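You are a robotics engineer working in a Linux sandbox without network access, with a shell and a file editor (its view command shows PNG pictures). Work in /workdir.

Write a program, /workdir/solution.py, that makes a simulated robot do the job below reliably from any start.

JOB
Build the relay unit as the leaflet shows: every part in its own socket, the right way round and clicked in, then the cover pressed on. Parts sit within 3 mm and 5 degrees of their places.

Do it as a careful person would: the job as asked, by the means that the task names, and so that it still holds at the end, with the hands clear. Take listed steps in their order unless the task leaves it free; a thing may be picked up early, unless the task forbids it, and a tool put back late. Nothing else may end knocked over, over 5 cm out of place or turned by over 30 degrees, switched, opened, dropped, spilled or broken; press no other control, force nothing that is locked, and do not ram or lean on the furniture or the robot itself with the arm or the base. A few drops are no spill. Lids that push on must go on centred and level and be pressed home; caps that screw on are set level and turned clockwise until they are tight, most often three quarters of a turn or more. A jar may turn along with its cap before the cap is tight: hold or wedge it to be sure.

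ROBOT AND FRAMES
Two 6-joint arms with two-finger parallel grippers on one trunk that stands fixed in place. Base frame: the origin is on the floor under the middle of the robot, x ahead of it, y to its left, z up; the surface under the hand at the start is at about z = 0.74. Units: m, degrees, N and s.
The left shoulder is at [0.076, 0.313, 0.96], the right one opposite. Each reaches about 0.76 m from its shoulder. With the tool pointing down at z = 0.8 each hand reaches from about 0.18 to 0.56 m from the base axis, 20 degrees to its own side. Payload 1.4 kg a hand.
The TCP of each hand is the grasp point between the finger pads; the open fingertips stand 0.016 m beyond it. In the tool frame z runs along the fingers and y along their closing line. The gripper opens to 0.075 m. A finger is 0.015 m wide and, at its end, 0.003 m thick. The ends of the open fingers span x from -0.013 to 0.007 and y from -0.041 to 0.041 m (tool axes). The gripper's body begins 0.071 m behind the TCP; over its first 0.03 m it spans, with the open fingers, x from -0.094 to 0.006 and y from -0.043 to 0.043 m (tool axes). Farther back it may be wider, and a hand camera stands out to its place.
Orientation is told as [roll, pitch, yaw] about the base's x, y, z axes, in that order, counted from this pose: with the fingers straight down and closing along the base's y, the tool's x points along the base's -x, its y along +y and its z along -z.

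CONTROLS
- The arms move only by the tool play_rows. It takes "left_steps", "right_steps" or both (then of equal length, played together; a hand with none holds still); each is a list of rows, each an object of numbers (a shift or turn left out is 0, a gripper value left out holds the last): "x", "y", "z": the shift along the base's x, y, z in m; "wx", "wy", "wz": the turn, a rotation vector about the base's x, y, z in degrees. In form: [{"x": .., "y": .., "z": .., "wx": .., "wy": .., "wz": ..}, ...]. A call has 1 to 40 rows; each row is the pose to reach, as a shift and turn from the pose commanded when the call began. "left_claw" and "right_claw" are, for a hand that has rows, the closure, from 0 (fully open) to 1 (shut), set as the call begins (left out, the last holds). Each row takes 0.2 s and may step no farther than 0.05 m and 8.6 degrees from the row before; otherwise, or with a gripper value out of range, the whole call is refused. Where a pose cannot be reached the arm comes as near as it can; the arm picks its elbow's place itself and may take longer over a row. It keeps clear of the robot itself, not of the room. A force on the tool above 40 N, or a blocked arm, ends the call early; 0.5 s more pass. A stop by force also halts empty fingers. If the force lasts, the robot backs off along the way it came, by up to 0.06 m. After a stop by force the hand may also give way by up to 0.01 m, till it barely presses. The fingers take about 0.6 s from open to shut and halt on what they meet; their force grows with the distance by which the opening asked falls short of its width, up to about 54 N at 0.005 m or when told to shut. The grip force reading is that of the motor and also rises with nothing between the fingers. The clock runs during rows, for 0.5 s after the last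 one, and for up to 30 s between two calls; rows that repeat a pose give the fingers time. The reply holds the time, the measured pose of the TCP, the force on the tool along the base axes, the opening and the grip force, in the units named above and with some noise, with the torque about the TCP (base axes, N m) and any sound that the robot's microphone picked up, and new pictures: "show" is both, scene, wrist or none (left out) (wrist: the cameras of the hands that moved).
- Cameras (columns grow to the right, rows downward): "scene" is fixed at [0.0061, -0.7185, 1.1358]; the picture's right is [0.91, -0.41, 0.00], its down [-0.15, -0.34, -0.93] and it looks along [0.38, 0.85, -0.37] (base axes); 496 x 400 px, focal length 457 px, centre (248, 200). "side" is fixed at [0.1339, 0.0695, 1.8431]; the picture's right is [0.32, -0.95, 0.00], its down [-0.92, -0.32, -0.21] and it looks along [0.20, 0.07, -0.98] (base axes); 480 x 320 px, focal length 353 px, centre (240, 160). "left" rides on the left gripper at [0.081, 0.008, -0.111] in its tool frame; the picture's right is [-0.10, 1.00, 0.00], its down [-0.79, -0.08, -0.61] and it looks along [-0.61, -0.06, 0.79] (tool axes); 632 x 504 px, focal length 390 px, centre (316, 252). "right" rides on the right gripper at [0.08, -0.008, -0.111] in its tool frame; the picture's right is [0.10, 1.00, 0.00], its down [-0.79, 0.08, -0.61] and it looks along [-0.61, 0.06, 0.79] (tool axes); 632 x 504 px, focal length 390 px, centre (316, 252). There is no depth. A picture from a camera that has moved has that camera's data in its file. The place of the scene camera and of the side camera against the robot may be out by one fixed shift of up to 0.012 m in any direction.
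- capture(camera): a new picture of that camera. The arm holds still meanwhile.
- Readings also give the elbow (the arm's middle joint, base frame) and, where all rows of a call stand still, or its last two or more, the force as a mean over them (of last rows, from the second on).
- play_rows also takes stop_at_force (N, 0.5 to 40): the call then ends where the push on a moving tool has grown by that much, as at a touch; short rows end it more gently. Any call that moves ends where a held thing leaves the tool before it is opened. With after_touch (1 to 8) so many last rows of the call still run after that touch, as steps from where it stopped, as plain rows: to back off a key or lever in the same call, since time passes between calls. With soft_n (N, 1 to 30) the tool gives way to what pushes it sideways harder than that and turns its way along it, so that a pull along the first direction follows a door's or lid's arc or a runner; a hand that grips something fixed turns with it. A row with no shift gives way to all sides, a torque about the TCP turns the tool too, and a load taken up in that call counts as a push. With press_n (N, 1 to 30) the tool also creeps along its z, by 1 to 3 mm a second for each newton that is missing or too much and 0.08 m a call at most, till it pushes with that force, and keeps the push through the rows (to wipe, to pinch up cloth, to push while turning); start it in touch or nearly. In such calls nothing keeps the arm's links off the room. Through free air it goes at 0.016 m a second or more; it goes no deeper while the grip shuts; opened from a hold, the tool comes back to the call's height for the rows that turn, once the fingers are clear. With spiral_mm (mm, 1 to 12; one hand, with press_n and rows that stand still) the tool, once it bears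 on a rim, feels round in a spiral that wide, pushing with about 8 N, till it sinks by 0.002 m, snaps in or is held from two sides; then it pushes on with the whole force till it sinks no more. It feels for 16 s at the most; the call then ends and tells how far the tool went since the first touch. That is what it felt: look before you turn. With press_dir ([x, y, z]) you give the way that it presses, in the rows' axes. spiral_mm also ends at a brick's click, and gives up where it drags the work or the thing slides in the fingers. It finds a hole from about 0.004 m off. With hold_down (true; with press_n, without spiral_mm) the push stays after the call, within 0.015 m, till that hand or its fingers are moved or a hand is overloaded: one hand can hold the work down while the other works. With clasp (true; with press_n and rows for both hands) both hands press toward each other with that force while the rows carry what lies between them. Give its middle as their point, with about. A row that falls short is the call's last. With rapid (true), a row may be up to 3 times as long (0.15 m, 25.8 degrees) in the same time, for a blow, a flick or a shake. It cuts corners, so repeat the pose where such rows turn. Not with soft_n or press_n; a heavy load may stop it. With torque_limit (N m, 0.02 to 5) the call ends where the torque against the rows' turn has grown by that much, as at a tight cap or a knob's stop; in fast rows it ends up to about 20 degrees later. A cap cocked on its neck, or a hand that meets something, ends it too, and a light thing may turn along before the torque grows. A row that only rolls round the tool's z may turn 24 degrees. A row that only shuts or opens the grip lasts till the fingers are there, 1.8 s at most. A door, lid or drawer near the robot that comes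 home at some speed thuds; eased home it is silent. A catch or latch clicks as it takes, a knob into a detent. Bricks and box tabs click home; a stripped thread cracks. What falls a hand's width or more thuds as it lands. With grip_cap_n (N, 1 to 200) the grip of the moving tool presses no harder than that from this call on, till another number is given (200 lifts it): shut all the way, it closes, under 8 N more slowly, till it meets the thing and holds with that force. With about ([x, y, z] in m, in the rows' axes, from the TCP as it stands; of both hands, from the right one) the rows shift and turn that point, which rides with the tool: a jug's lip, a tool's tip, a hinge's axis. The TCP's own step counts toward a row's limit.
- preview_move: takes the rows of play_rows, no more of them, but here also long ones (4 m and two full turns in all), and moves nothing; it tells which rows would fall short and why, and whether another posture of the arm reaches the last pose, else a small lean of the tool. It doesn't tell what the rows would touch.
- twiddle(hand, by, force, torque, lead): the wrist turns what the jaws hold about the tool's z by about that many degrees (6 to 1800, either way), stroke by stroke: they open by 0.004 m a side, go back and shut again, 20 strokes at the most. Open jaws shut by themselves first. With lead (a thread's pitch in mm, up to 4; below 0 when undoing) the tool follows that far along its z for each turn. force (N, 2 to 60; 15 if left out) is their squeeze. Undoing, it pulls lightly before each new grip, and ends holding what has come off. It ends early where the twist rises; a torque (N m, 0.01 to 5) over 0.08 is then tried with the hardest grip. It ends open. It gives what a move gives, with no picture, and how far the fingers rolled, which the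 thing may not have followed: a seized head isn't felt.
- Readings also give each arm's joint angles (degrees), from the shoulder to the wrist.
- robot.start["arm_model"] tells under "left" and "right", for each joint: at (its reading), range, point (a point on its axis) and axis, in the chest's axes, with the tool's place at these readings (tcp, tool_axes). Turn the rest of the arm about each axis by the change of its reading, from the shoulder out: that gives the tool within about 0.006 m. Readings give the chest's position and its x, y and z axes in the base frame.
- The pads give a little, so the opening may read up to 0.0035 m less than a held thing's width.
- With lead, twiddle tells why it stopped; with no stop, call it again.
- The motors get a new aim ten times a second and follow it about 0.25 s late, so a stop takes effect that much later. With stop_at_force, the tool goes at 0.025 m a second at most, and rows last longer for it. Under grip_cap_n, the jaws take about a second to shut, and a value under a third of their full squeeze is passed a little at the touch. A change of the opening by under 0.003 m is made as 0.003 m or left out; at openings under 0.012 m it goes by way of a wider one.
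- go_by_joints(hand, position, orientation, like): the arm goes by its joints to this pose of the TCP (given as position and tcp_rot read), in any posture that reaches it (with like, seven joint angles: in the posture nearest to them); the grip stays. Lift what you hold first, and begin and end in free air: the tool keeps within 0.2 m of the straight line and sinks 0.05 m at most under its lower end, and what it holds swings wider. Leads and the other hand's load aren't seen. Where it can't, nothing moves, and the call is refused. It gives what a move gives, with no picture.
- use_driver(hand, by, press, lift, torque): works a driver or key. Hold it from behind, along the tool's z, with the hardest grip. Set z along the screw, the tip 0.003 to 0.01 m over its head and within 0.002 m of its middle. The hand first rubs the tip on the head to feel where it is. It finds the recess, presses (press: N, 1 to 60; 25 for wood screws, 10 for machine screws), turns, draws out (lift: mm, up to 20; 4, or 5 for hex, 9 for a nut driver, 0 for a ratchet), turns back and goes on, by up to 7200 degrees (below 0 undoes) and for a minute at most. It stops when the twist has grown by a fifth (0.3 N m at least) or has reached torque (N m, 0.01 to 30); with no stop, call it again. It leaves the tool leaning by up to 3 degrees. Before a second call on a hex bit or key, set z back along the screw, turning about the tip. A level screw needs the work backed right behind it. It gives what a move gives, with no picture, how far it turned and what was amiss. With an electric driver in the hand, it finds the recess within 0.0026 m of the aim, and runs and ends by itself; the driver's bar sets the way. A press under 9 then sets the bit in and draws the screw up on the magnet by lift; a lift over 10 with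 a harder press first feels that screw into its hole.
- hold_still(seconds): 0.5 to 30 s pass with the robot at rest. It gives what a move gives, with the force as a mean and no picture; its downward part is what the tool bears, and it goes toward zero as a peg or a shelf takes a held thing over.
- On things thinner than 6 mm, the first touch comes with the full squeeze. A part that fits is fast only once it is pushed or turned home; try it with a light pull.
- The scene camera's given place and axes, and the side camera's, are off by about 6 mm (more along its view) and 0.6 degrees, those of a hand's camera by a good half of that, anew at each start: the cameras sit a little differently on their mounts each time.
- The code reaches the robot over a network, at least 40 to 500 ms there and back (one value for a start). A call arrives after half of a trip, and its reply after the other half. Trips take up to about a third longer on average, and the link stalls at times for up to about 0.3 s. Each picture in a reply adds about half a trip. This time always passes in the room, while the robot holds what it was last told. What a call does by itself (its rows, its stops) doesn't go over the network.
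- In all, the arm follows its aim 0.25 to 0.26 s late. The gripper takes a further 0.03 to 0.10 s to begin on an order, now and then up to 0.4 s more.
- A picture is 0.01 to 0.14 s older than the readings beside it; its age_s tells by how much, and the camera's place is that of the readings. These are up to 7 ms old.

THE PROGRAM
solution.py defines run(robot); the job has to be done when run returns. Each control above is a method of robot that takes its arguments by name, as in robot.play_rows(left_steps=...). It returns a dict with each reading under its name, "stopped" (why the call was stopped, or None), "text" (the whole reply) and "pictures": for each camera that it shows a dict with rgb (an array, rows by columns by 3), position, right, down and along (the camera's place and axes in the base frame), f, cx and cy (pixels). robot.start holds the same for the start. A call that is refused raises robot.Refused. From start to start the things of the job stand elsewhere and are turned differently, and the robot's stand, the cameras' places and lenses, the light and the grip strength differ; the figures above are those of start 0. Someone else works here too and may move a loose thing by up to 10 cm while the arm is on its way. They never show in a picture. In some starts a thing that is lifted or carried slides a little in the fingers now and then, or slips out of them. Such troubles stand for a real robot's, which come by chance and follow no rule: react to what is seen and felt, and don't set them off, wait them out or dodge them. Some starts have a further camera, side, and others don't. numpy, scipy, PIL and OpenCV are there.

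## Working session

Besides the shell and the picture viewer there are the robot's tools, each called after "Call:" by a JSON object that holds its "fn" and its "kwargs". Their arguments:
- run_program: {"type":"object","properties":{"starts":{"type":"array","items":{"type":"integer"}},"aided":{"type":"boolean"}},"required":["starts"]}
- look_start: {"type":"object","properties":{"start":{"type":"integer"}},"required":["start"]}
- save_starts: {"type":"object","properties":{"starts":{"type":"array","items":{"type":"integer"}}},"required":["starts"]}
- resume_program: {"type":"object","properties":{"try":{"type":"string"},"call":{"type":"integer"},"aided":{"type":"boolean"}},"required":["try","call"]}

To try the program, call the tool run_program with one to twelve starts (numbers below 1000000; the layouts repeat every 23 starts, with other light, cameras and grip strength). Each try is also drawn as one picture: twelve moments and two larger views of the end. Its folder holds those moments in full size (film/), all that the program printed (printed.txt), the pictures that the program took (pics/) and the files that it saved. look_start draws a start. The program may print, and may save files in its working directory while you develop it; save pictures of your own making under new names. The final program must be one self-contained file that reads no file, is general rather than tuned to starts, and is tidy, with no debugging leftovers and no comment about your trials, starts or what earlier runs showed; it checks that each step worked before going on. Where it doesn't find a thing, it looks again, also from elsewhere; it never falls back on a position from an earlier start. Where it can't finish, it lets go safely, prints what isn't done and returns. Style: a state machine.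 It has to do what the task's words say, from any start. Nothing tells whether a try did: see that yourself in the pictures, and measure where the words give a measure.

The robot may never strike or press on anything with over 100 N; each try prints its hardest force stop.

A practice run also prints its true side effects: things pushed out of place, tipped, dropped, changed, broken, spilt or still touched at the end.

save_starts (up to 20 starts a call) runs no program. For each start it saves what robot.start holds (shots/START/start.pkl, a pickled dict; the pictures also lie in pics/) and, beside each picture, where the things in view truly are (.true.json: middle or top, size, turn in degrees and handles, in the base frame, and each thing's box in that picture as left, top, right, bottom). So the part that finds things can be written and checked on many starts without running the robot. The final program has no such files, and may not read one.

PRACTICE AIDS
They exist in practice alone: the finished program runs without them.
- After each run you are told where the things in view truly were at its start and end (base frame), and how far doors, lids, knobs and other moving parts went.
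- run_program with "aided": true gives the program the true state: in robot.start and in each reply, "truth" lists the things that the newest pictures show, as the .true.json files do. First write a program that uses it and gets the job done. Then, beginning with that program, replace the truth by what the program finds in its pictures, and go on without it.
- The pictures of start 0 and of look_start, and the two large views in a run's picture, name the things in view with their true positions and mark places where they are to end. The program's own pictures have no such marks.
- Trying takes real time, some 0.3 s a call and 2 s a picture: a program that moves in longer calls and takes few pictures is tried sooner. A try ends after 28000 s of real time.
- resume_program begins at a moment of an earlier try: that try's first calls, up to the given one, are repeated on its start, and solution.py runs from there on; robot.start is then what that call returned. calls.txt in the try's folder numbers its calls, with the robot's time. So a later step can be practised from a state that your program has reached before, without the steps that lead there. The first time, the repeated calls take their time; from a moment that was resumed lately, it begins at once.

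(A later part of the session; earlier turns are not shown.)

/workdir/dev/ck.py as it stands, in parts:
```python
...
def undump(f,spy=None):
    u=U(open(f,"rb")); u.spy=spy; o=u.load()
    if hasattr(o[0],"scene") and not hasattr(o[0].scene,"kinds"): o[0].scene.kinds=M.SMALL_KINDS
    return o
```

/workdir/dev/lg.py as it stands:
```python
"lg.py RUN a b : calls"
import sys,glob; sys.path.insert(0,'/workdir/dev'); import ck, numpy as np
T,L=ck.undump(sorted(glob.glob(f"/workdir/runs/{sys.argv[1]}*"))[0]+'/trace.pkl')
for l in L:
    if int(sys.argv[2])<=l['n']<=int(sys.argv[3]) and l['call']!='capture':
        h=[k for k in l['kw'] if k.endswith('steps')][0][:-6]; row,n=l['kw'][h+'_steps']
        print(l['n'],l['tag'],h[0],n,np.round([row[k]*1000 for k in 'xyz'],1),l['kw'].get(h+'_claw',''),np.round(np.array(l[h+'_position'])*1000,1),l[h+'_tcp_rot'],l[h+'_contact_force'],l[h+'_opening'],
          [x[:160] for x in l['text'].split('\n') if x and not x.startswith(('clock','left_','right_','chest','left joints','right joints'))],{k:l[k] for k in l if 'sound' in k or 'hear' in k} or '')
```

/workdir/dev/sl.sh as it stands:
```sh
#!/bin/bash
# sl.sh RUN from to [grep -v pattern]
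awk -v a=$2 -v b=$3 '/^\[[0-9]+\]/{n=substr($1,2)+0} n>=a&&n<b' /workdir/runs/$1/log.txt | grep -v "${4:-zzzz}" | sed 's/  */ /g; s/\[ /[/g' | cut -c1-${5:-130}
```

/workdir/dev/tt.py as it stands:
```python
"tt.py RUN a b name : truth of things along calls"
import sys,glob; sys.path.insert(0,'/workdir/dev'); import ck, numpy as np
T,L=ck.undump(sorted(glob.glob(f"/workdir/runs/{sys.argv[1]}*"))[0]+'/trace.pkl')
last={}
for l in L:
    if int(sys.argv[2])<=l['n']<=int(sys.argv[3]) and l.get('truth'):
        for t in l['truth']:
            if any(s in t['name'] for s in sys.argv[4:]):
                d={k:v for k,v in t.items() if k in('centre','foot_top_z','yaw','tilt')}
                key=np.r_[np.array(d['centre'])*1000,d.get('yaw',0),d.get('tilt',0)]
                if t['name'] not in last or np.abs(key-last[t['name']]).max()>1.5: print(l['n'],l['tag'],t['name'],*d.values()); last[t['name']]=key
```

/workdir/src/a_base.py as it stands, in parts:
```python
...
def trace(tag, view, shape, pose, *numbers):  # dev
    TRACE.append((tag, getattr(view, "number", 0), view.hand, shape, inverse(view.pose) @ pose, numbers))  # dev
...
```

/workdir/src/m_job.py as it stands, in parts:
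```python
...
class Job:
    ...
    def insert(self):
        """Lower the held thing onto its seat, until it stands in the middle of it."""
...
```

```bash
cd /workdir; dev/sl.sh 035_start9 386 470 xxx 240 | cut -c1-240; python dev/tt.py 035_start9 380 600 "red fuse" "terminal"
```

```text
[386] 550s release orange relay
[389] 553s choose red fuse
[389] 553s inspect red fuse
 first 74.01 0.87 [-0. 1. 0.] [774.4 -279.5 742.3]
 review 113.48 0.75 [-0. 1. 0.]
 review 265.19 0.87 [0. 1. 0.]
[398] 571s pick red fuse
[398] 572s drag red fuse
 drag right tilt 44.00 [-110. 0. 0.] [0. 0. 3.7] [-2.9 88. 25.7 28.5 -5.2 94.2]
 thing red fuse 0.37 [5.1 0.4 3.1 -0.7 1.4 0.1]
TROUBLE 402 drag the red fuse is not where it was
[402] 576s recover red fuse
[404] 577s choose red fuse
[404] 577s inspect red fuse
 first 56.73 0.86 [-0. 1. 0.] [774.7 -278.4 742.4]
 review 102.59 0.74 [-0. 1. 0.]
 review 268.60 0.87 [-0. 1. 0.]
[413] 599s pick red fuse
[413] 599s drag red fuse
 drag right tilt 52.00 [-55. -95.3 0. ] [8.4 14.5 2.9] [0.1 85.7 33.6 16.3 15.2 -83.5]
 thing red fuse 0.07 [-0. -0. -0.1 -0. 0. 0. ]
TROUBLE 416 drag the red fuse is not where it was
[416] 603s recover red fuse
[418] 603s choose red fuse
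[418] 603s inspect red fuse
 first 79.86 0.86 [0. 1. 0.] [791.1 -272.7 749.3]
 review 900 0.82 [-0. 1. -0.1]
[423] 614s pick red fuse
[423] 615s drag red fuse
 drag right tilt 54.00 [-20. 34.6 0. ] [9.4 -16.3 2.4] [-4.1 90.3 24.4 17.4 -5.3 62.7]
 thing red fuse 0.55 [-1.5 -1.3 1.1 0.1 5.1 3. ]
TROUBLE 427 drag the right arm was stopped: stopped in row 3 (right hand): the arm was blocked; the commanded pose is now the measured one
[427] 620s recover red fuse
[429] 621s choose red fuse
[429] 621s inspect red fuse
 first 68.99 0.87 [-0. 1. 0.] [771. -279.3 742.2]
 review 90.96 0.73 [-0. 1. 0.]
 review 237.94 0.87 [-0. 1. 0.]
[438] 645s pick red fuse
[438] 645s drag red fuse
 drag right tilt 52.00 [-55. -95.3 0. ] [8.4 14.5 2.9] [-1.1 86.1 33. 15.2 -7.3 74.5]
 thing red fuse 0.84 [3.3 -0.3 4. -0.2 0.7 -0.1]
 dragged [1.9 -0.6 -0.9] [-75.6 -84. -3. ]
[449] 655s choose red fuse
[449] 655s inspect red fuse
[451] 657s choose red fuse
[451] 657s search red fuse
[454] 663s choose red fuse
[454] 663s inspect red fuse
 first 67.29 0.86 [0. 1. 0.] [774.9 -279.2 742.3]
 review 129.57 0.77 [0. 1. 0.]
 review 274.15 0.87 [0. 1. 0.]
[462] 681s pick red fuse
[462] 681s drag red fuse
 drag right tilt 48.00 [-103.4 -37.6 0. ] [0. 0. 4.4] [-3.3 86.9 28.5 27.7 23.8 -104.6]
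 thing red fuse 0.48 [0.9 0.3 -0.1 0. -0.9 0. ]
TROUBLE 465 drag the red fuse is not where it was
[465] 685s recover red fuse
[467] 686s choose red fuse
[467] 686s inspect red fuse
[469] 688s choose red fuse
[469] 688s search red fuse
380 insert red fuse [0.747, -0.31, 0.742] 60.0 90 [0.74, 0.745]
380 insert terminal block [0.357, -0.067, 0.747] 33.0 90 [0.74, 0.754]
380 insert terminal block [0.545, -0.253, 0.755] 90.0 90 [0.748, 0.762]
380 insert terminal block [0.673, -0.348, 0.747] 169.0 90 [0.74, 0.754]
380 insert terminal block [0.521, -0.095, 0.748] 170.0 90 [0.74, 0.756]
381 insert terminal block [0.357, -0.067, 0.747] 33.0 90 [0.74, 0.754]
381 insert terminal block [0.545, -0.253, 0.755] 90.0 90 [0.748, 0.762]
381 insert terminal block [0.673, -0.348, 0.747] 169.0 90 [0.74, 0.754]
381 insert terminal block [0.521, -0.095, 0.748] 170.0 90 [0.74, 0.756]
382 insert terminal block [0.357, -0.067, 0.747] 33.0 90 [0.74, 0.754]
382 insert terminal block [0.545, -0.253, 0.755] 90.0 90 [0.748, 0.762]
382 insert terminal block [0.673, -0.348, 0.747] 169.0 90 [0.74, 0.754]
382 insert terminal block [0.521, -0.095, 0.748] 170.0 90 [0.74, 0.756]
383 insert terminal block [0.357, -0.067, 0.747] 33.0 90 [0.74, 0.754]
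383 insert terminal block [0.545, -0.253, 0.755] 90.0 90 [0.748, 0.762]
383 insert terminal block [0.673, -0.348, 0.747] 169.0 90 [0.74, 0.754]
383 insert terminal block [0.521, -0.095, 0.748] 170.0 90 [0.74, 0.756]
384 push terminal block [0.357, -0.067, 0.747] 33.0 90 [0.74, 0.754]
384 push terminal block [0.545, -0.253, 0.755] 90.0 90 [0.748, 0.762]
384 push terminal block [0.673, -0.348, 0.747] 169.0 90 [0.74, 0.754]
384 push terminal block [0.521, -0.095, 0.748] 170.0 90 [0.74, 0.756]
385 push terminal block [0.357, -0.067, 0.747] 33.0 90 [0.74, 0.754]
385 push terminal block [0.545, -0.253, 0.755] 90.0 90 [0.748, 0.762]
385 push terminal block [0.673, -0.348, 0.747] 169.0 90 [0.74, 0.754]
385 push terminal block [0.521, -0.095, 0.748] 170.0 90 [0.74, 0.756]
386 push terminal block [0.357, -0.067, 0.747] 33.0 90 [0.74, 0.754]
386 push terminal block [0.545, -0.253, 0.755] 90.0 90 [0.748, 0.762]
386 push terminal block [0.673, -0.348, 0.747] 169.0 90 [0.74, 0.754]
386 push terminal block [0.521, -0.095, 0.748] 170.0 90 [0.74, 0.756]
387 release terminal block [0.357, -0.067, 0.747] 33.0 90 [0.74, 0.754]
387 release terminal block [0.545, -0.253, 0.755] 90.0 90 [0.748, 0.762]
387 release terminal block [0.673, -0.348, 0.747] 169.0 90 [0.74, 0.754]
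387 release terminal block [0.521, -0.095, 0.748] 170.0 90 [0.74, 0.756]
388 release terminal block [0.357, -0.067, 0.747] 33.0 90 [0.74, 0.754]
388 release terminal block [0.545, -0.253, 0.755] 90.0 90 [0.748, 0.762]
388 release terminal block [0.673, -0.348, 0.747] 169.0 90 [0.74, 0.754]
388 release terminal block [0.521, -0.095, 0.748] 170.0 90 [0.74, 0.756]
389 release terminal block [0.357, -0.067, 0.747] 33.0 90 [0.74, 0.754]
389 release terminal block [0.545, -0.253, 0.755] 90.0 90 [0.748, 0.762]
389 release terminal block [0.673, -0.348, 0.747] 169.0 90 [0.74, 0.754]
389 release terminal block [0.521, -0.095, 0.748] 170.0 90 [0.74, 0.756]
390 inspect terminal block [0.357, -0.067, 0.747] 33.0 90 [0.74, 0.754]
390 inspect terminal block [0.545, -0.253, 0.755] 90.0 90 [0.748, 0.762]
390 inspect terminal block [0.673, -0.348, 0.747] 169.0 90 [0.74, 0.754]
390 inspect terminal block [0.521, -0.095, 0.748] 170.0 90 [0.74, 0.756]
391 inspect terminal block [0.357, -0.067, 0.747] 33.0 90 [0.74, 0.754]
391 inspect terminal block [0.545, -0.253, 0.755] 90.0 90 [0.748, 0.762]
391 inspect terminal block [0.673, -0.348, 0.747] 169.0 90 [0.74, 0.754]
391 inspect terminal block [0.521, -0.095, 0.748] 170.0 90 [0.74, 0.756]
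392 inspect terminal block [0.357, -0.067, 0.747] 33.0 90 [0.74, 0.754]
392 inspect terminal block [0.545, -0.253, 0.755] 90.0 90 [0.748, 0.762]
392 inspect terminal block [0.673, -0.348, 0.747] 169.0 90 [0.74, 0.754]
392 inspect terminal block [0.521, -0.095, 0.748] 170.0 90 [0.74, 0.756]
393 inspect terminal block [0.357, -0.067, 0.747] 33.0 90 [0.74, 0.754]
393 inspect terminal block [0.545, -0.253, 0.755] 90.0 90 [0.748, 0.762]
393 inspect terminal block [0.673, -0.348, 0.747] 169.0 90 [0.74, 0.754]
393 inspect terminal block [0.521, -0.095, 0.748] 170.0 90 [0.74, 0.756]
394 inspect terminal block [0.357, -0.067, 0.747] 33.0 90 [0.74, 0.754]
394 inspect terminal block [0.545, -0.253, 0.755] 90.0 90 [0.748, 0.762]
394 inspect terminal block [0.673, -0.348, 0.747] 169.0 90 [0.74, 0.754]
394 inspect terminal block [0.521, -0.095, 0.748] 170.0 90 [0.74, 0.756]
395 inspect terminal block [0.357, -0.067, 0.747] 33.0 90 [0.74, 0.754]
395 inspect terminal block [0.545, -0.253, 0.755] 90.0 90 [0.748, 0.762]
395 inspect terminal block [0.673, -0.348, 0.747] 169.0 90 [0.74, 0.754]
395 inspect terminal block [0.521, -0.095, 0.748] 170.0 90 [0.74, 0.756]
396 inspect terminal block [0.357, -0.067, 0.747] 33.0 90 [0.74, 0.754]
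396 inspect terminal block [0.545, -0.253, 0.755] 90.0 90 [0.748, 0.762]
396 inspect terminal block [0.673, -0.348, 0.747] 169.0 90 [0.74, 0.754]
396 inspect terminal block [0.521, -0.095, 0.748] 170.0 90 [0.74, 0.756]
397 inspect terminal block [0.357, -0.067, 0.747] 33.0 90 [0.74, 0.754]
397 inspect terminal block [0.545, -0.253, 0.755] 90.0 90 [0.748, 0.762]
397 inspect terminal block [0.673, -0.348, 0.747] 169.0 90 [0.74, 0.754]
397 inspect terminal block [0.521, -0.095, 0.748] 170.0 90 [0.74, 0.756]
398 inspect terminal block [0.357, -0.067, 0.747] 33.0 90 [0.74, 0.754]
398 inspect terminal block [0.545, -0.253, 0.755] 90.0 90 [0.748, 0.762]
398 inspect terminal block [0.673, -0.348, 0.747] 169.0 90 [0.74, 0.754]
398 inspect terminal block [0.521, -0.095, 0.748] 170.0 90 [0.74, 0.756]
399 drag terminal block [0.357, -0.067, 0.747] 33.0 90 [0.74, 0.754]
399 drag terminal block [0.545, -0.253, 0.755] 90.0 90 [0.748, 0.762]
399 drag terminal block [0.673, -0.348, 0.747] 169.0 90 [0.74, 0.754]
399 drag terminal block [0.521, -0.095, 0.748] 170.0 90 [0.74, 0.756]
400 drag terminal block [0.357, -0.067, 0.747] 33.0 90 [0.74, 0.754]
400 drag terminal block [0.545, -0.253, 0.755] 90.0 90 [0.748, 0.762]
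400 drag terminal block [0.673, -0.348, 0.747] 169.0 90 [0.74, 0.754]
400 drag terminal block [0.521, -0.095, 0.748] 170.0 90 [0.74, 0.756]
401 drag terminal block [0.357, -0.067, 0.747] 33.0 90 [0.74, 0.754]
401 drag terminal block [0.545, -0.253, 0.755] 90.0 90 [0.748, 0.762]
401 drag terminal block [0.673, -0.348, 0.747] 169.0 90 [0.74, 0.754]
401 drag terminal block [0.521, -0.095, 0.748] 170.0 90 [0.74, 0.756]
402 drag terminal block [0.357, -0.067, 0.747] 33.0 90 [0.74, 0.754]
402 drag terminal block [0.545, -0.253, 0.755] 90.0 90 [0.748, 0.762]
402 drag terminal block [0.673, -0.348, 0.747] 169.0 90 [0.74, 0.754]
402 drag terminal block [0.521, -0.095, 0.748] 170.0 90 [0.74, 0.756]
403 recover terminal block [0.357, -0.067, 0.747] 33.0 90 [0.74, 0.754]
403 recover terminal block [0.545, -0.253, 0.755] 90.0 90 [0.748, 0.762]
403 recover terminal block [0.673, -0.348, 0.747] 169.0 90 [0.74, 0.754]
403 recover terminal block [0.521, -0.095, 0.748] 170.0 90 [0.74, 0.756]
404 recover terminal block [0.357, -0.067, 0.747] 33.0 90 [0.74, 0.754]
404 recover terminal block [0.545, -0.253, 0.755] 90.0 90 [0.748, 0.762]
404 recover terminal block [0.673, -0.348, 0.747] 169.0 90 [0.74, 0.754]
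404 recover terminal block [0.521, -0.095, 0.748] 170.0 90 [0.74, 0.756]
405 inspect terminal block [0.357, -0.067, 0.747] 33.0 90 [0.74, 0.754]
405 inspect terminal block [0.545, -0.253, 0.755] 90.0 90 [0.748, 0.762]
405 inspect terminal block [0.673, -0.348, 0.747] 169.0 90 [0.74, 0.754]
405 inspect terminal block [0.521, -0.095, 0.748] 170.0 90 [0.74, 0.756]
406 inspect terminal block [0.357, -0.067, 0.747] 33.0 90 [0.74, 0.754]
406 inspect terminal block [0.545, -0.253, 0.755] 90.0 90 [0.748, 0.762]
406 inspect terminal block [0.673, -0.348, 0.747] 169.0 90 [0.74, 0.754]
406 inspect terminal block [0.521, -0.095, 0.748] 170.0 90 [0.74, 0.756]
407 inspect terminal block [0.357, -0.067, 0.747] 33.0 90 [0.74, 0.754]
407 inspect terminal block [0.545, -0.253, 0.755] 90.0 90 [0.748, 0.762]
407 inspect terminal block [0.673, -0.348, 0.747] 169.0 90 [0.74, 0.754]
407 inspect terminal block [0.521, -0.095, 0.748] 170.0 90 [0.74, 0.756]
408 inspect terminal block [0.357, -0.067, 0.747] 33.0 90 [0.74, 0.754]
408 inspect terminal block [0.545, -0.253, 0.755] 90.0 90 [0.748, 0.762]
408 inspect terminal block [0.673, -0.348, 0.747] 169.0 90 [0.74, 0.754]
408 inspect terminal block [0.521, -0.095, 0.748] 170.0 90 [0.74, 0.756]
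409 inspect terminal block [0.357, -0.067, 0.747] 33.0 90 [0.74, 0.754]
409 inspect terminal block [0.545, -0.253, 0.755] 90.0 90 [0.748, 0.762]
409 inspect terminal block [0.673, -0.348, 0.747] 169.0 90 [0.74, 0.754]
409 inspect terminal block [0.521, -0.095, 0.748] 170.0 90 [0.74, 0.756]
410 inspect terminal block [0.357, -0.067, 0.747] 33.0 90 [0.74, 0.754]
410 inspect terminal block [0.545, -0.253, 0.755] 90.0 90 [0.748, 0.762]
410 inspect terminal block [0.673, -0.348, 0.747] 169.0 90 [0.74, 0.754]
410 inspect terminal block [0.521, -0.095, 0.748] 170.0 90 [0.74, 0.756]
411 inspect terminal block [0.357, -0.067, 0.747] 33.0 90 [0.74, 0.754]
411 inspect terminal block [0.545, -0.253, 0.755] 90.0 90 [0.748, 0.762]
411 inspect terminal block [0.673, -0.348, 0.747] 169.0 90 [0.74, 0.754]
411 inspect terminal block [0.521, -0.095, 0.748] 170.0 90 [0.74, 0.756]
412 inspect terminal block [0.357, -0.067, 0.747] 33.0 90 [0.74, 0.754]
412 inspect terminal block [0.545, -0.253, 0.755] 90.0 90 [0.748, 0.762]
412 inspect terminal block [0.673, -0.348, 0.747] 169.0 90 [0.74, 0.754]
412 inspect terminal block [0.521, -0.095, 0.748] 170.0 90 [0.74, 0.756]
413 inspect terminal block [0.357, -0.067, 0.747] 33.0 90 [0.74, 0.754]
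413 inspect terminal block [0.545, -0.253, 0.755] 90.0 90 [0.748, 0.762]
413 inspect terminal block [0.673, -0.348, 0.747] 169.0 90 [0.74, 0.754]
413 inspect terminal block [0.521, -0.095, 0.748] 170.0 90 [0.74, 0.756]
414 drag terminal block [0.357, -0.067, 0.747] 33.0 90 [0.74, 0.754]
414 drag terminal block [0.545, -0.253, 0.755] 90.0 90 [0.748, 0.762]
414 drag terminal block [0.673, -0.348, 0.747] 169.0 90 [0.74, 0.754]
414 drag terminal block [0.521, -0.095, 0.748] 170.0 90 [0.74, 0.756]
415 drag terminal block [0.357, -0.067, 0.747] 33.0 90 [0.74, 0.754]
415 drag terminal block [0.545, -0.253, 0.755] 90.0 90 [0.748, 0.762]
415 drag terminal block [0.673, -0.348, 0.747] 169.0 90 [0.74, 0.754]
415 drag terminal block [0.521, -0.095, 0.748] 170.0 90 [0.74, 0.756]
416 drag terminal block [0.357, -0.067, 0.747] 33.0 90 [0.74, 0.754]
416 drag terminal block [0.545, -0.253, 0.755] 90.0 90 [0.748, 0.762]
416 drag terminal block [0.673, -0.348, 0.747] 169.0 90 [0.74, 0.754]
416 drag terminal block [0.521, -0.095, 0.748] 170.0 90 [0.74, 0.756]
417 recover terminal block [0.357, -0.067, 0.747] 33.0 90 [0.74, 0.754]
417 recover terminal block [0.545, -0.253, 0.755] 90.0 90 [0.748, 0.762]
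417 recover terminal block [0.673, -0.348, 0.747] 169.0 90 [0.74, 0.754]
417 recover terminal block [0.521, -0.095, 0.748] 170.0 90 [0.74, 0.756]
418 recover terminal block [0.357, -0.067, 0.747] 33.0 90 [0.74, 0.754]
418 recover terminal block [0.545, -0.253, 0.755] 90.0 90 [0.748, 0.762]
418 recover terminal block [0.673, -0.348, 0.747] 169.0 90 [0.74, 0.754]
418 recover terminal block [0.521, -0.095, 0.748] 170.0 90 [0.74, 0.756]
419 inspect terminal block [0.357, -0.067, 0.747] 33.0 90 [0.74, 0.754]
419 inspect terminal block [0.545, -0.253, 0.755] 90.0 90 [0.748, 0.762]
419 inspect terminal block [0.673, -0.348, 0.747] 169.0 90 [0.74, 0.754]
419 inspect terminal block [0.521, -0.095, 0.748] 170.0 90 [0.74, 0.756]
420 inspect terminal block [0.357, -0.067, 0.747] 33.0 90 [0.74, 0.754]
420 inspect terminal block [0.545, -0.253, 0.755] 90.0 90 [0.748, 0.762]
420 inspect terminal block [0.673, -0.348, 0.747] 169.0 90 [0.74, 0.754]
420 inspect terminal block [0.521, -0.095, 0.748] 170.0 90 [0.74, 0.756]
421 inspect terminal block [0.357, -0.067, 0.747] 33.0 90 [0.74, 0.754]
421 inspect terminal block [0.545, -0.253, 0.755] 90.0 90 [0.748, 0.762]
421 inspect terminal block [0.673, -0.348, 0.747] 169.0 90 [0.74, 0.754]
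421 inspect terminal block [0.521, -0.095, 0.748] 170.0 90 [0.74, 0.756]
422 inspect terminal block [0.357, -0.067, 0.747] 33.0 90 [0.74, 0.754]
422 inspect terminal block [0.545, -0.253, 0.755] 90.0 90 [0.748, 0.762]
422 inspect terminal block [0.673, -0.348, 0.747] 169.0 90 [0.74, 0.754]
422 inspect terminal block [0.521, -0.095, 0.748] 170.0 90 [0.74, 0.756]
423 inspect terminal block [0.357, -0.067, 0.747] 33.0 90 [0.74, 0.754]
423 inspect terminal block [0.545, -0.253, 0.755] 90.0 90 [0.748, 0.762]
< truncated lines 238-643 >
...095, 0.748] 170.0 90 [0.74, 0.756]
525 inspect terminal block [0.357, -0.067, 0.747] 33.0 90 [0.74, 0.754]
525 inspect terminal block [0.545, -0.253, 0.755] 90.0 90 [0.748, 0.762]
525 inspect terminal block [0.665, -0.406, 0.747] 168.0 90 [0.74, 0.754]
525 inspect terminal block [0.521, -0.095, 0.748] 170.0 90 [0.74, 0.756]
526 inspect terminal block [0.357, -0.067, 0.747] 33.0 90 [0.74, 0.754]
526 inspect terminal block [0.545, -0.253, 0.755] 90.0 90 [0.748, 0.762]
526 inspect terminal block [0.665, -0.406, 0.747] 168.0 90 [0.74, 0.754]
526 inspect terminal block [0.521, -0.095, 0.748] 170.0 90 [0.74, 0.756]
527 inspect terminal block [0.357, -0.067, 0.747] 33.0 90 [0.74, 0.754]
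527 inspect terminal block [0.545, -0.253, 0.755] 90.0 90 [0.748, 0.762]
527 inspect terminal block [0.665, -0.406, 0.747] 168.0 90 [0.74, 0.754]
527 inspect terminal block [0.521, -0.095, 0.748] 170.0 90 [0.74, 0.756]
528 drag terminal block [0.357, -0.067, 0.747] 33.0 90 [0.74, 0.754]
528 drag terminal block [0.545, -0.253, 0.755] 90.0 90 [0.748, 0.762]
528 drag terminal block [0.665, -0.406, 0.747] 168.0 90 [0.74, 0.754]
528 drag terminal block [0.521, -0.095, 0.748] 170.0 90 [0.74, 0.756]
529 drag terminal block [0.357, -0.067, 0.747] 33.0 90 [0.74, 0.754]
529 drag terminal block [0.545, -0.253, 0.755] 90.0 90 [0.748, 0.762]
529 drag terminal block [0.665, -0.406, 0.747] 168.0 90 [0.74, 0.754]
529 drag terminal block [0.521, -0.095, 0.748] 170.0 90 [0.74, 0.756]
530 drag terminal block [0.357, -0.067, 0.747] 33.0 90 [0.74, 0.754]
530 drag terminal block [0.545, -0.253, 0.755] 90.0 90 [0.748, 0.762]
530 drag terminal block [0.665, -0.406, 0.747] 168.0 90 [0.74, 0.754]
530 drag terminal block [0.521, -0.095, 0.748] 170.0 90 [0.74, 0.756]
531 drag terminal block [0.357, -0.067, 0.747] 33.0 90 [0.74, 0.754]
531 drag terminal block [0.545, -0.253, 0.755] 90.0 90 [0.748, 0.762]
531 drag terminal block [0.665, -0.406, 0.747] 168.0 90 [0.74, 0.754]
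531 drag terminal block [0.521, -0.095, 0.748] 170.0 90 [0.74, 0.756]
532 recover terminal block [0.357, -0.067, 0.747] 33.0 90 [0.74, 0.754]
532 recover terminal block [0.545, -0.253, 0.755] 90.0 90 [0.748, 0.762]
532 recover terminal block [0.665, -0.406, 0.747] 168.0 90 [0.74, 0.754]
532 recover terminal block [0.521, -0.095, 0.748] 170.0 90 [0.74, 0.756]
533 recover terminal block [0.357, -0.067, 0.747] 33.0 90 [0.74, 0.754]
533 recover terminal block [0.545, -0.253, 0.755] 90.0 90 [0.748, 0.762]
533 recover terminal block [0.665, -0.406, 0.747] 168.0 90 [0.74, 0.754]
533 recover terminal block [0.521, -0.095, 0.748] 170.0 90 [0.74, 0.756]
534 inspect terminal block [0.357, -0.067, 0.747] 33.0 90 [0.74, 0.754]
534 inspect terminal block [0.545, -0.253, 0.755] 90.0 90 [0.748, 0.762]
534 inspect terminal block [0.665, -0.406, 0.747] 168.0 90 [0.74, 0.754]
534 inspect terminal block [0.521, -0.095, 0.748] 170.0 90 [0.74, 0.756]
535 inspect terminal block [0.357, -0.067, 0.747] 33.0 90 [0.74, 0.754]
535 inspect terminal block [0.545, -0.253, 0.755] 90.0 90 [0.748, 0.762]
535 inspect terminal block [0.665, -0.406, 0.747] 168.0 90 [0.74, 0.754]
535 inspect terminal block [0.521, -0.095, 0.748] 170.0 90 [0.74, 0.756]
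536 inspect terminal block [0.357, -0.067, 0.747] 33.0 90 [0.74, 0.754]
536 inspect terminal block [0.545, -0.253, 0.755] 90.0 90 [0.748, 0.762]
536 inspect terminal block [0.665, -0.406, 0.747] 168.0 90 [0.74, 0.754]
536 inspect terminal block [0.521, -0.095, 0.748] 170.0 90 [0.74, 0.756]
537 inspect terminal block [0.357, -0.067, 0.747] 33.0 90 [0.74, 0.754]
537 inspect terminal block [0.545, -0.253, 0.755] 90.0 90 [0.748, 0.762]
537 inspect terminal block [0.665, -0.406, 0.747] 168.0 90 [0.74, 0.754]
537 inspect terminal block [0.521, -0.095, 0.748] 170.0 90 [0.74, 0.756]
538 inspect terminal block [0.357, -0.067, 0.747] 33.0 90 [0.74, 0.754]
538 inspect terminal block [0.545, -0.253, 0.755] 90.0 90 [0.748, 0.762]
538 inspect terminal block [0.665, -0.406, 0.747] 168.0 90 [0.74, 0.754]
538 inspect terminal block [0.521, -0.095, 0.748] 170.0 90 [0.74, 0.756]
539 inspect terminal block [0.357, -0.067, 0.747] 33.0 90 [0.74, 0.754]
539 inspect terminal block [0.545, -0.253, 0.755] 90.0 90 [0.748, 0.762]
539 inspect terminal block [0.665, -0.406, 0.747] 168.0 90 [0.74, 0.754]
539 inspect terminal block [0.521, -0.095, 0.748] 170.0 90 [0.74, 0.756]
540 inspect terminal block [0.357, -0.067, 0.747] 33.0 90 [0.74, 0.754]
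540 inspect terminal block [0.545, -0.253, 0.755] 90.0 90 [0.748, 0.762]
540 inspect terminal block [0.665, -0.406, 0.747] 168.0 90 [0.74, 0.754]
540 inspect terminal block [0.521, -0.095, 0.748] 170.0 90 [0.74, 0.756]
541 inspect terminal block [0.357, -0.067, 0.747] 33.0 90 [0.74, 0.754]
541 inspect terminal block [0.545, -0.253, 0.755] 90.0 90 [0.748, 0.762]
541 inspect terminal block [0.665, -0.406, 0.747] 168.0 90 [0.74, 0.754]
541 inspect terminal block [0.521, -0.095, 0.748] 170.0 90 [0.74, 0.756]
542 inspect terminal block [0.357, -0.067, 0.747] 33.0 90 [0.74, 0.754]
542 inspect terminal block [0.545, -0.253, 0.755] 90.0 90 [0.748, 0.762]
542 inspect terminal block [0.665, -0.406, 0.747] 168.0 90 [0.74, 0.754]
542 inspect terminal block [0.521, -0.095, 0.748] 170.0 90 [0.74, 0.756]
543 drag terminal block [0.357, -0.067, 0.747] 33.0 90 [0.74, 0.754]
543 drag terminal block [0.545, -0.253, 0.755] 90.0 90 [0.748, 0.762]
543 drag terminal block [0.665, -0.406, 0.747] 168.0 90 [0.74, 0.754]
543 drag terminal block [0.521, -0.095, 0.748] 170.0 90 [0.74, 0.756]
544 drag terminal block [0.357, -0.067, 0.747] 33.0 90 [0.74, 0.754]
544 drag terminal block [0.545, -0.253, 0.755] 90.0 90 [0.748, 0.762]
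544 drag terminal block [0.665, -0.406, 0.747] 168.0 90 [0.74, 0.754]
544 drag terminal block [0.521, -0.095, 0.748] 170.0 90 [0.74, 0.756]
545 drag terminal block [0.357, -0.067, 0.747] 33.0 90 [0.74, 0.754]
545 drag terminal block [0.545, -0.253, 0.755] 90.0 90 [0.748, 0.762]
545 drag terminal block [0.665, -0.406, 0.747] 168.0 90 [0.74, 0.754]
545 drag terminal block [0.521, -0.095, 0.748] 170.0 90 [0.74, 0.756]
546 drag terminal block [0.357, -0.067, 0.747] 33.0 90 [0.74, 0.754]
546 drag terminal block [0.545, -0.253, 0.755] 90.0 90 [0.748, 0.762]
546 drag terminal block [0.665, -0.406, 0.747] 168.0 90 [0.74, 0.754]
546 drag terminal block [0.521, -0.095, 0.748] 170.0 90 [0.74, 0.756]
547 inspect terminal block [0.357, -0.067, 0.747] 33.0 90 [0.74, 0.754]
547 inspect terminal block [0.545, -0.253, 0.755] 90.0 90 [0.748, 0.762]
547 inspect terminal block [0.665, -0.406, 0.747] 168.0 90 [0.74, 0.754]
547 inspect terminal block [0.521, -0.095, 0.748] 170.0 90 [0.74, 0.756]
548 inspect terminal block [0.357, -0.067, 0.747] 33.0 90 [0.74, 0.754]
548 inspect terminal block [0.545, -0.253, 0.755] 90.0 90 [0.748, 0.762]
548 inspect terminal block [0.665, -0.406, 0.747] 168.0 90 [0.74, 0.754]
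548 inspect terminal block [0.521, -0.095, 0.748] 170.0 90 [0.74, 0.756]
549 inspect terminal block [0.357, -0.067, 0.747] 33.0 90 [0.74, 0.754]
549 inspect terminal block [0.545, -0.253, 0.755] 90.0 90 [0.748, 0.762]
549 inspect terminal block [0.665, -0.406, 0.747] 168.0 90 [0.74, 0.754]
549 inspect terminal block [0.521, -0.095, 0.748] 170.0 90 [0.74, 0.756]
550 inspect terminal block [0.357, -0.067, 0.747] 33.0 90 [0.74, 0.754]
550 inspect terminal block [0.545, -0.253, 0.755] 90.0 90 [0.748, 0.762]
550 inspect terminal block [0.665, -0.406, 0.747] 168.0 90 [0.74, 0.754]
550 inspect terminal block [0.521, -0.095, 0.748] 170.0 90 [0.74, 0.756]
551 inspect terminal block [0.357, -0.067, 0.747] 33.0 90 [0.74, 0.754]
551 inspect terminal block [0.545, -0.253, 0.755] 90.0 90 [0.748, 0.762]
551 inspect terminal block [0.665, -0.406, 0.747] 168.0 90 [0.74, 0.754]
551 inspect terminal block [0.521, -0.095, 0.748] 170.0 90 [0.74, 0.756]
552 inspect terminal block [0.357, -0.067, 0.747] 33.0 90 [0.74, 0.754]
552 inspect terminal block [0.545, -0.253, 0.755] 90.0 90 [0.748, 0.762]
552 inspect terminal block [0.665, -0.406, 0.747] 168.0 90 [0.74, 0.754]
552 inspect terminal block [0.521, -0.095, 0.748] 170.0 90 [0.74, 0.756]
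553 inspect terminal block [0.357, -0.067, 0.747] 33.0 90 [0.74, 0.754]
553 inspect terminal block [0.545, -0.253, 0.755] 90.0 90 [0.748, 0.762]
553 inspect terminal block [0.665, -0.406, 0.747] 168.0 90 [0.74, 0.754]
553 inspect terminal block [0.521, -0.095, 0.748] 170.0 90 [0.74, 0.756]
554 inspect terminal block [0.357, -0.067, 0.747] 33.0 90 [0.74, 0.754]
554 inspect terminal block [0.545, -0.253, 0.755] 90.0 90 [0.748, 0.762]
554 inspect terminal block [0.665, -0.406, 0.747] 168.0 90 [0.74, 0.754]
554 inspect terminal block [0.521, -0.095, 0.748] 170.0 90 [0.74, 0.756]
555 inspect terminal block [0.357, -0.067, 0.747] 33.0 90 [0.74, 0.754]
555 inspect terminal block [0.545, -0.253, 0.755] 90.0 90 [0.748, 0.762]
555 inspect terminal block [0.665, -0.406, 0.747] 168.0 90 [0.74, 0.754]
555 inspect terminal block [0.521, -0.095, 0.748] 170.0 90 [0.74, 0.756]
556 drag terminal block [0.357, -0.067, 0.747] 33.0 90 [0.74, 0.754]
556 drag terminal block [0.545, -0.253, 0.755] 90.0 90 [0.748, 0.762]
556 drag terminal block [0.665, -0.406, 0.747] 168.0 90 [0.74, 0.754]
556 drag terminal block [0.521, -0.095, 0.748] 170.0 90 [0.74, 0.756]
557 drag terminal block [0.357, -0.067, 0.747] 33.0 90 [0.74, 0.754]
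557 drag terminal block [0.545, -0.253, 0.755] 90.0 90 [0.748, 0.762]
557 drag terminal block [0.665, -0.406, 0.747] 168.0 90 [0.74, 0.754]
557 drag terminal block [0.521, -0.095, 0.748] 170.0 90 [0.74, 0.756]
558 drag terminal block [0.357, -0.067, 0.747] 33.0 90 [0.74, 0.754]
558 drag terminal block [0.545, -0.253, 0.755] 90.0 90 [0.748, 0.762]
558 drag terminal block [0.665, -0.406, 0.747] 168.0 90 [0.74, 0.754]
558 drag terminal block [0.521, -0.095, 0.748] 170.0 90 [0.74, 0.756]
559 recover terminal block [0.357, -0.067, 0.747] 33.0 90 [0.74, 0.754]
559 recover terminal block [0.545, -0.253, 0.755] 90.0 90 [0.748, 0.762]
559 recover terminal block [0.665, -0.406, 0.747] 168.0 90 [0.74, 0.754]
559 recover terminal block [0.521, -0.095, 0.748] 170.0 90 [0.74, 0.756]
560 recover terminal block [0.357, -0.067, 0.747] 33.0 90 [0.74, 0.754]
560 recover terminal block [0.545, -0.253, 0.755] 90.0 90 [0.748, 0.762]
560 recover terminal block [0.665, -0.406, 0.747] 168.0 90 [0.74, 0.754]
560 recover terminal block [0.521, -0.095, 0.748] 170.0 90 [0.74, 0.756]
561 inspect terminal block [0.357, -0.067, 0.747] 33.0 90 [0.74, 0.754]
561 inspect terminal block [0.545, -0.253, 0.755] 90.0 90 [0.748, 0.762]
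561 inspect terminal block [0.665, -0.406, 0.747] 168.0 90 [0.74, 0.754]
561 inspect terminal block [0.521, -0.095, 0.748] 170.0 90 [0.74, 0.756]
562 inspect terminal block [0.357, -0.067, 0.747] 33.0 90 [0.74, 0.754]
562 inspect terminal block [0.545, -0.253, 0.755] 90.0 90 [0.748, 0.762]
562 inspect terminal block [0.665, -0.406, 0.747] 168.0 90 [0.74, 0.754]
562 inspect terminal block [0.521, -0.095, 0.748] 170.0 90 [0.74, 0.756]
563 inspect terminal block [0.357, -0.067, 0.747] 33.0 90 [0.74, 0.754]
563 inspect terminal block [0.545, -0.253, 0.755] 90.0 90 [0.748, 0.762]
563 inspect terminal block [0.665, -0.406, 0.747] 168.0 90 [0.74, 0.754]
563 inspect terminal block [0.521, -0.095, 0.748] 170.0 90 [0.74, 0.756]
564 inspect terminal block [0.357, -0.067, 0.747] 33.0 90 [0.74, 0.754]
564 inspect terminal block [0.545, -0.253, 0.755] 90.0 90 [0.748, 0.762]
564 inspect terminal block [0.665, -0.406, 0.747] 168.0 90 [0.74, 0.754]
564 inspect terminal block [0.521, -0.095, 0.748] 170.0 90 [0.74, 0.756]
565 inspect terminal block [0.357, -0.067, 0.747] 33.0 90 [0.74, 0.754]
565 inspect terminal block [0.545, -0.253, 0.755] 90.0 90 [0.748, 0.762]
565 inspect terminal block [0.665, -0.406, 0.747] 168.0 90 [0.74, 0.754]
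565 inspect terminal block [0.521, -0.095, 0.748] 170.0 90 [0.74, 0.756]
566 inspect terminal block [0.357, -0.067, 0.747] 33.0 90 [0.74, 0.754]
566 inspect terminal block [0.545, -0.253, 0.755] 90.0 90 [0.748, 0.762]
566 inspect terminal block [0.665, -0.406, 0.747] 168.0 90 [0.74, 0.754]
566 inspect terminal block [0.521, -0.095, 0.748] 170.0 90 [0.74, 0.756]
567 inspect terminal block [0.357, -0.067, 0.747] 33.0 90 [0.74, 0.754]
567 inspect terminal block [0.545, -0.253, 0.755] 90.0 90 [0.748, 0.762]
567 inspect terminal block [0.665, -0.406, 0.747] 168.0 90 [0.74, 0.754]
567 inspect terminal block [0.521, -0.095, 0.748] 170.0 90 [0.74, 0.756]
568 inspect terminal block [0.357, -0.067, 0.747] 33.0 90 [0.74, 0.754]
568 inspect terminal block [0.545, -0.253, 0.755] 90.0 90 [0.748, 0.762]
568 inspect terminal block [0.665, -0.406, 0.747] 168.0 90 [0.74, 0.754]
568 inspect terminal block [0.521, -0.095, 0.748] 170.0 90 [0.74, 0.756]
569 inspect terminal block [0.357, -0.067, 0.747] 33.0 90 [0.74, 0.754]
569 inspect terminal block [0.545, -0.253, 0.755] 90.0 90 [0.748, 0.762]
569 inspect terminal block [0.665, -0.406, 0.747] 168.0 90 [0.74, 0.754]
569 inspect terminal block [0.521, -0.095, 0.748] 170.0 90 [0.74, 0.756]
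570 drag terminal block [0.357, -0.067, 0.747] 33.0 90 [0.74, 0.754]
570 drag terminal block [0.545, -0.253, 0.755] 90.0 90 [0.748, 0.762]
570 drag terminal block [0.665, -0.406, 0.747] 168.0 90 [0.74, 0.754]
570 drag terminal block [0.521, -0.095, 0.748] 170.0 90 [0.74, 0.756]
571 drag terminal block [0.357, -0.067, 0.747] 33.0 90 [0.74, 0.754]
571 drag terminal block [0.545, -0.253, 0.755] 90.0 90 [0.748, 0.762]
571 drag terminal block [0.665, -0.406, 0.747] 168.0 90 [0.74, 0.754]
571 drag terminal block [0.521, -0.095, 0.748] 170.0 90 [0.74, 0.756]
572 drag terminal block [0.357, -0.067, 0.747] 33.0 90 [0.74, 0.754]
572 drag terminal block [0.545, -0.253, 0.755] 90.0 90 [0.748, 0.762]
572 drag terminal block [0.665, -0.406, 0.747] 168.0 90 [0.74, 0.754]
572 drag terminal block [0.521, -0.095, 0.748] 170.0 90 [0.74, 0.756]
573 recover terminal block [0.357, -0.067, 0.747] 33.0 90 [0.74, 0.754]
573 recover terminal block [0.545, -0.253, 0.755] 90.0 90 [0.748, 0.762]
573 recover terminal block [0.665, -0.406, 0.747] 168.0 90 [0.74, 0.754]
573 recover terminal block [0.521, -0.095, 0.748] 170.0 90 [0.74, 0.756]
574 recover terminal block [0.357, -0.067, 0.747] 33.0 90 [0.74, 0.754]
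574 recover terminal block [0.545, -0.253, 0.755] 90.0 90 [0.748, 0.762]
574 recover terminal block [0.665, -0.406, 0.747] 168.0 90 [0.74, 0.754]
574 recover terminal block [0.521, -0.095, 0.748] 170.0 90 [0.74, 0.756]
575 finish terminal block [0.357, -0.067, 0.747] 33.0 90 [0.74, 0.754]
575 finish terminal block [0.545, -0.253, 0.755] 90.0 90 [0.748, 0.762]
575 finish terminal block [0.665, -0.406, 0.747] 168.0 90 [0.74, 0.754]
575 finish terminal block [0.521, -0.095, 0.748] 170.0 90 [0.74, 0.756]
576 finish terminal block [0.357, -0.067, 0.747] 33.0 90 [0.74, 0.754]
576 finish terminal block [0.545, -0.253, 0.755] 90.0 90 [0.748, 0.762]
576 finish terminal block [0.665, -0.406, 0.747] 168.0 90 [0.74, 0.754]
576 finish terminal block [0.521, -0.095, 0.748] 170.0 90 [0.74, 0.756]
```

```bash
cd /workdir; cat > dev/tt.py <<'E'
"tt.py RUN a b name : truth of things along calls"
import sys,glob; sys.path.insert(0,'/workdir/dev'); import ck, numpy as np
T,L=ck.undump(sorted(glob.glob(f"/workdir/runs/{sys.argv[1]}*"))[0]+'/trace.pkl')
seen={}; n=0
for l in L:
    if int(sys.argv[2])<=l['n']<=int(sys.argv[3]) and l.get('truth'):
        for t in l['truth']:
            if any(s in t['name'] for s in sys.argv[4:]):
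                d={k:v for k,v in t.items() if k in('centre','yaw','tilt')}
                key=np.r_[np.array(d['centre'])*1000,d.get('yaw',0),d.get('tilt',0)]
                old=seen.setdefault(t['name'],[]); many=sum(u['name']==t['name'] for u in l['truth'])>1 or 'block' in t['name'] or 'relay' in t['name']
                if all(np.abs(key-k).max()>1.5 for k in (old if many else old[-1:])) and n<70: print(l['n'],l['tag'],t['name'],*d.values()); old.append(key); n+=1
E
python dev/tr.py 035_start9 391 402 416 426 441 465 z=330 c=3 full=1; python dev/lg.py 035_start9 398 450 | cut -c1-200 | grep -E "drag"
```

```text
399 drag r 1 [0. 0. 0.] 1.0 [ 701.  -323.4  795.6] [-33.4, -12.9, 93.4] [-0.7, 0.0, 1.3] 0.0 [] 
400 drag r 24 [ 22.3  25.  -12.8]  [ 724.1 -295.5  785.6] [34.8, -18.0, -71.6] [-8.9, 0.0, 0.2] 0.0 [] 
401 drag r 6 [ 24.5  -8.6 -20.7]  [ 748.9 -304.   765.1] [39.7, -1.7, -99.2] [-2.8, 0.1, 0.8] 0.0 [] 
414 drag r 1 [0. 0. 0.] 1.0 [ 701.5 -323.5  795.2] [-33.7, -12.5, 93.3] [-1.6, -0.5, 0.2] 0.0 [] 
415 drag r 3 [ 56.4  25.4 -34.6]  [ 755.5 -298.6  754.2] [-44.8, -15.5, 96.2] [9.2, 1.0, -1.5] 0.0 [] 
424 drag r 1 [0. 0. 0.] 1.0 [ 684.5 -286.2  852.9] [34.3, -0.8, -88.7] [-0.9, 0.4, 1.5] 0.0 [] 
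425 drag r 6 [ 78.1 -40.  -88.6]  [ 755.3 -325.6  745.8] [42.0, -23.0, -78.2] [11.1, -0.3, -3.0] 0.0 [] 
427 drag r 3 [ 1.1  1.3 -9.5]  [ 774.9 -326.6  779.8] [49.3, -24.8, -81.0] [2.4, 0.0, 0.6] 0.0 ['stops so far: 1', 'stopped in row 3 (right hand): the arm was blocked; the commanded pose is now the me
439 drag r 1 [0. 0. 0.] 1.0 [ 701.4 -323.6  797.1] [-33.7, -12.4, 93.4] [-1.1, -1.0, 0.9] 0.0 ['stops so far: 1'] 
440 drag r 24 [45.  31.3 -7.7]  [ 745.1 -291.3  787.1] [40.7, -23.3, -74.5] [-7.1, -0.8, 0.9] 0.0 ['stops so far: 1'] 
441 drag r 3 [ 10.5  -1.  -28.9]  [ 756.8 -292.5  761.2] [45.1, -16.5, -85.3] [3.1, 0.3, 1.0] 0.0 ['stops so far: 1'] 
443 drag r 7 [  4.8   1.2 -19.2]  [ 751.3 -290.6  715.3] [41.7, -15.7, -84.8] [9.8, -1.0, -4.2] 0.0 ['stops so far: 1'] 
444 drag r 9 [ 8.1 -0.4 20.9]  [ 768.1 -293.1  758. ] [46.8, -16.5, -86.2] [9.0, 0.3, -3.1] 0.0 ['stops so far: 1'] 
445 drag r 7 [ -5.4   1.5 -18.8]  [ 762.6 -290.7  738.9] [45.3, -16.3, -85.8] [-0.6, 0.4, 0.9] 0.0 ['stops so far: 1'] 
446 drag r 20 [-86.4 -87.3 -36.7]  [ 733.9 -335.5  795. ] [56.8, -12.4, -81.9] [-5.2, 4.6, 10.3] 0.0 ['stops so far: 1'] 
447 drag r 7 [-12.8 -19.6   1.4]  [ 680.1 -370.1  734.1] [43.7, -11.7, -81.0] [-7.9, 5.9, 5.0] 0.0 ['stops so far: 1'] 
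448 drag r 6 [17.9 27.9 33.5]  [ 681.5 -370.5  735.1] [44.3, -11.9, -81.3] [1.9, -0.6, -0.9] 0.0 ['stops so far: 1'] 
449 drag r 6 [ 1.8 -0.3 36. ]  [ 683.4 -369.3  769.8] [44.9, -11.8, -81.6] [1.5, 0.8, -0.7] 0.0 ['stops so far: 1'] 
```

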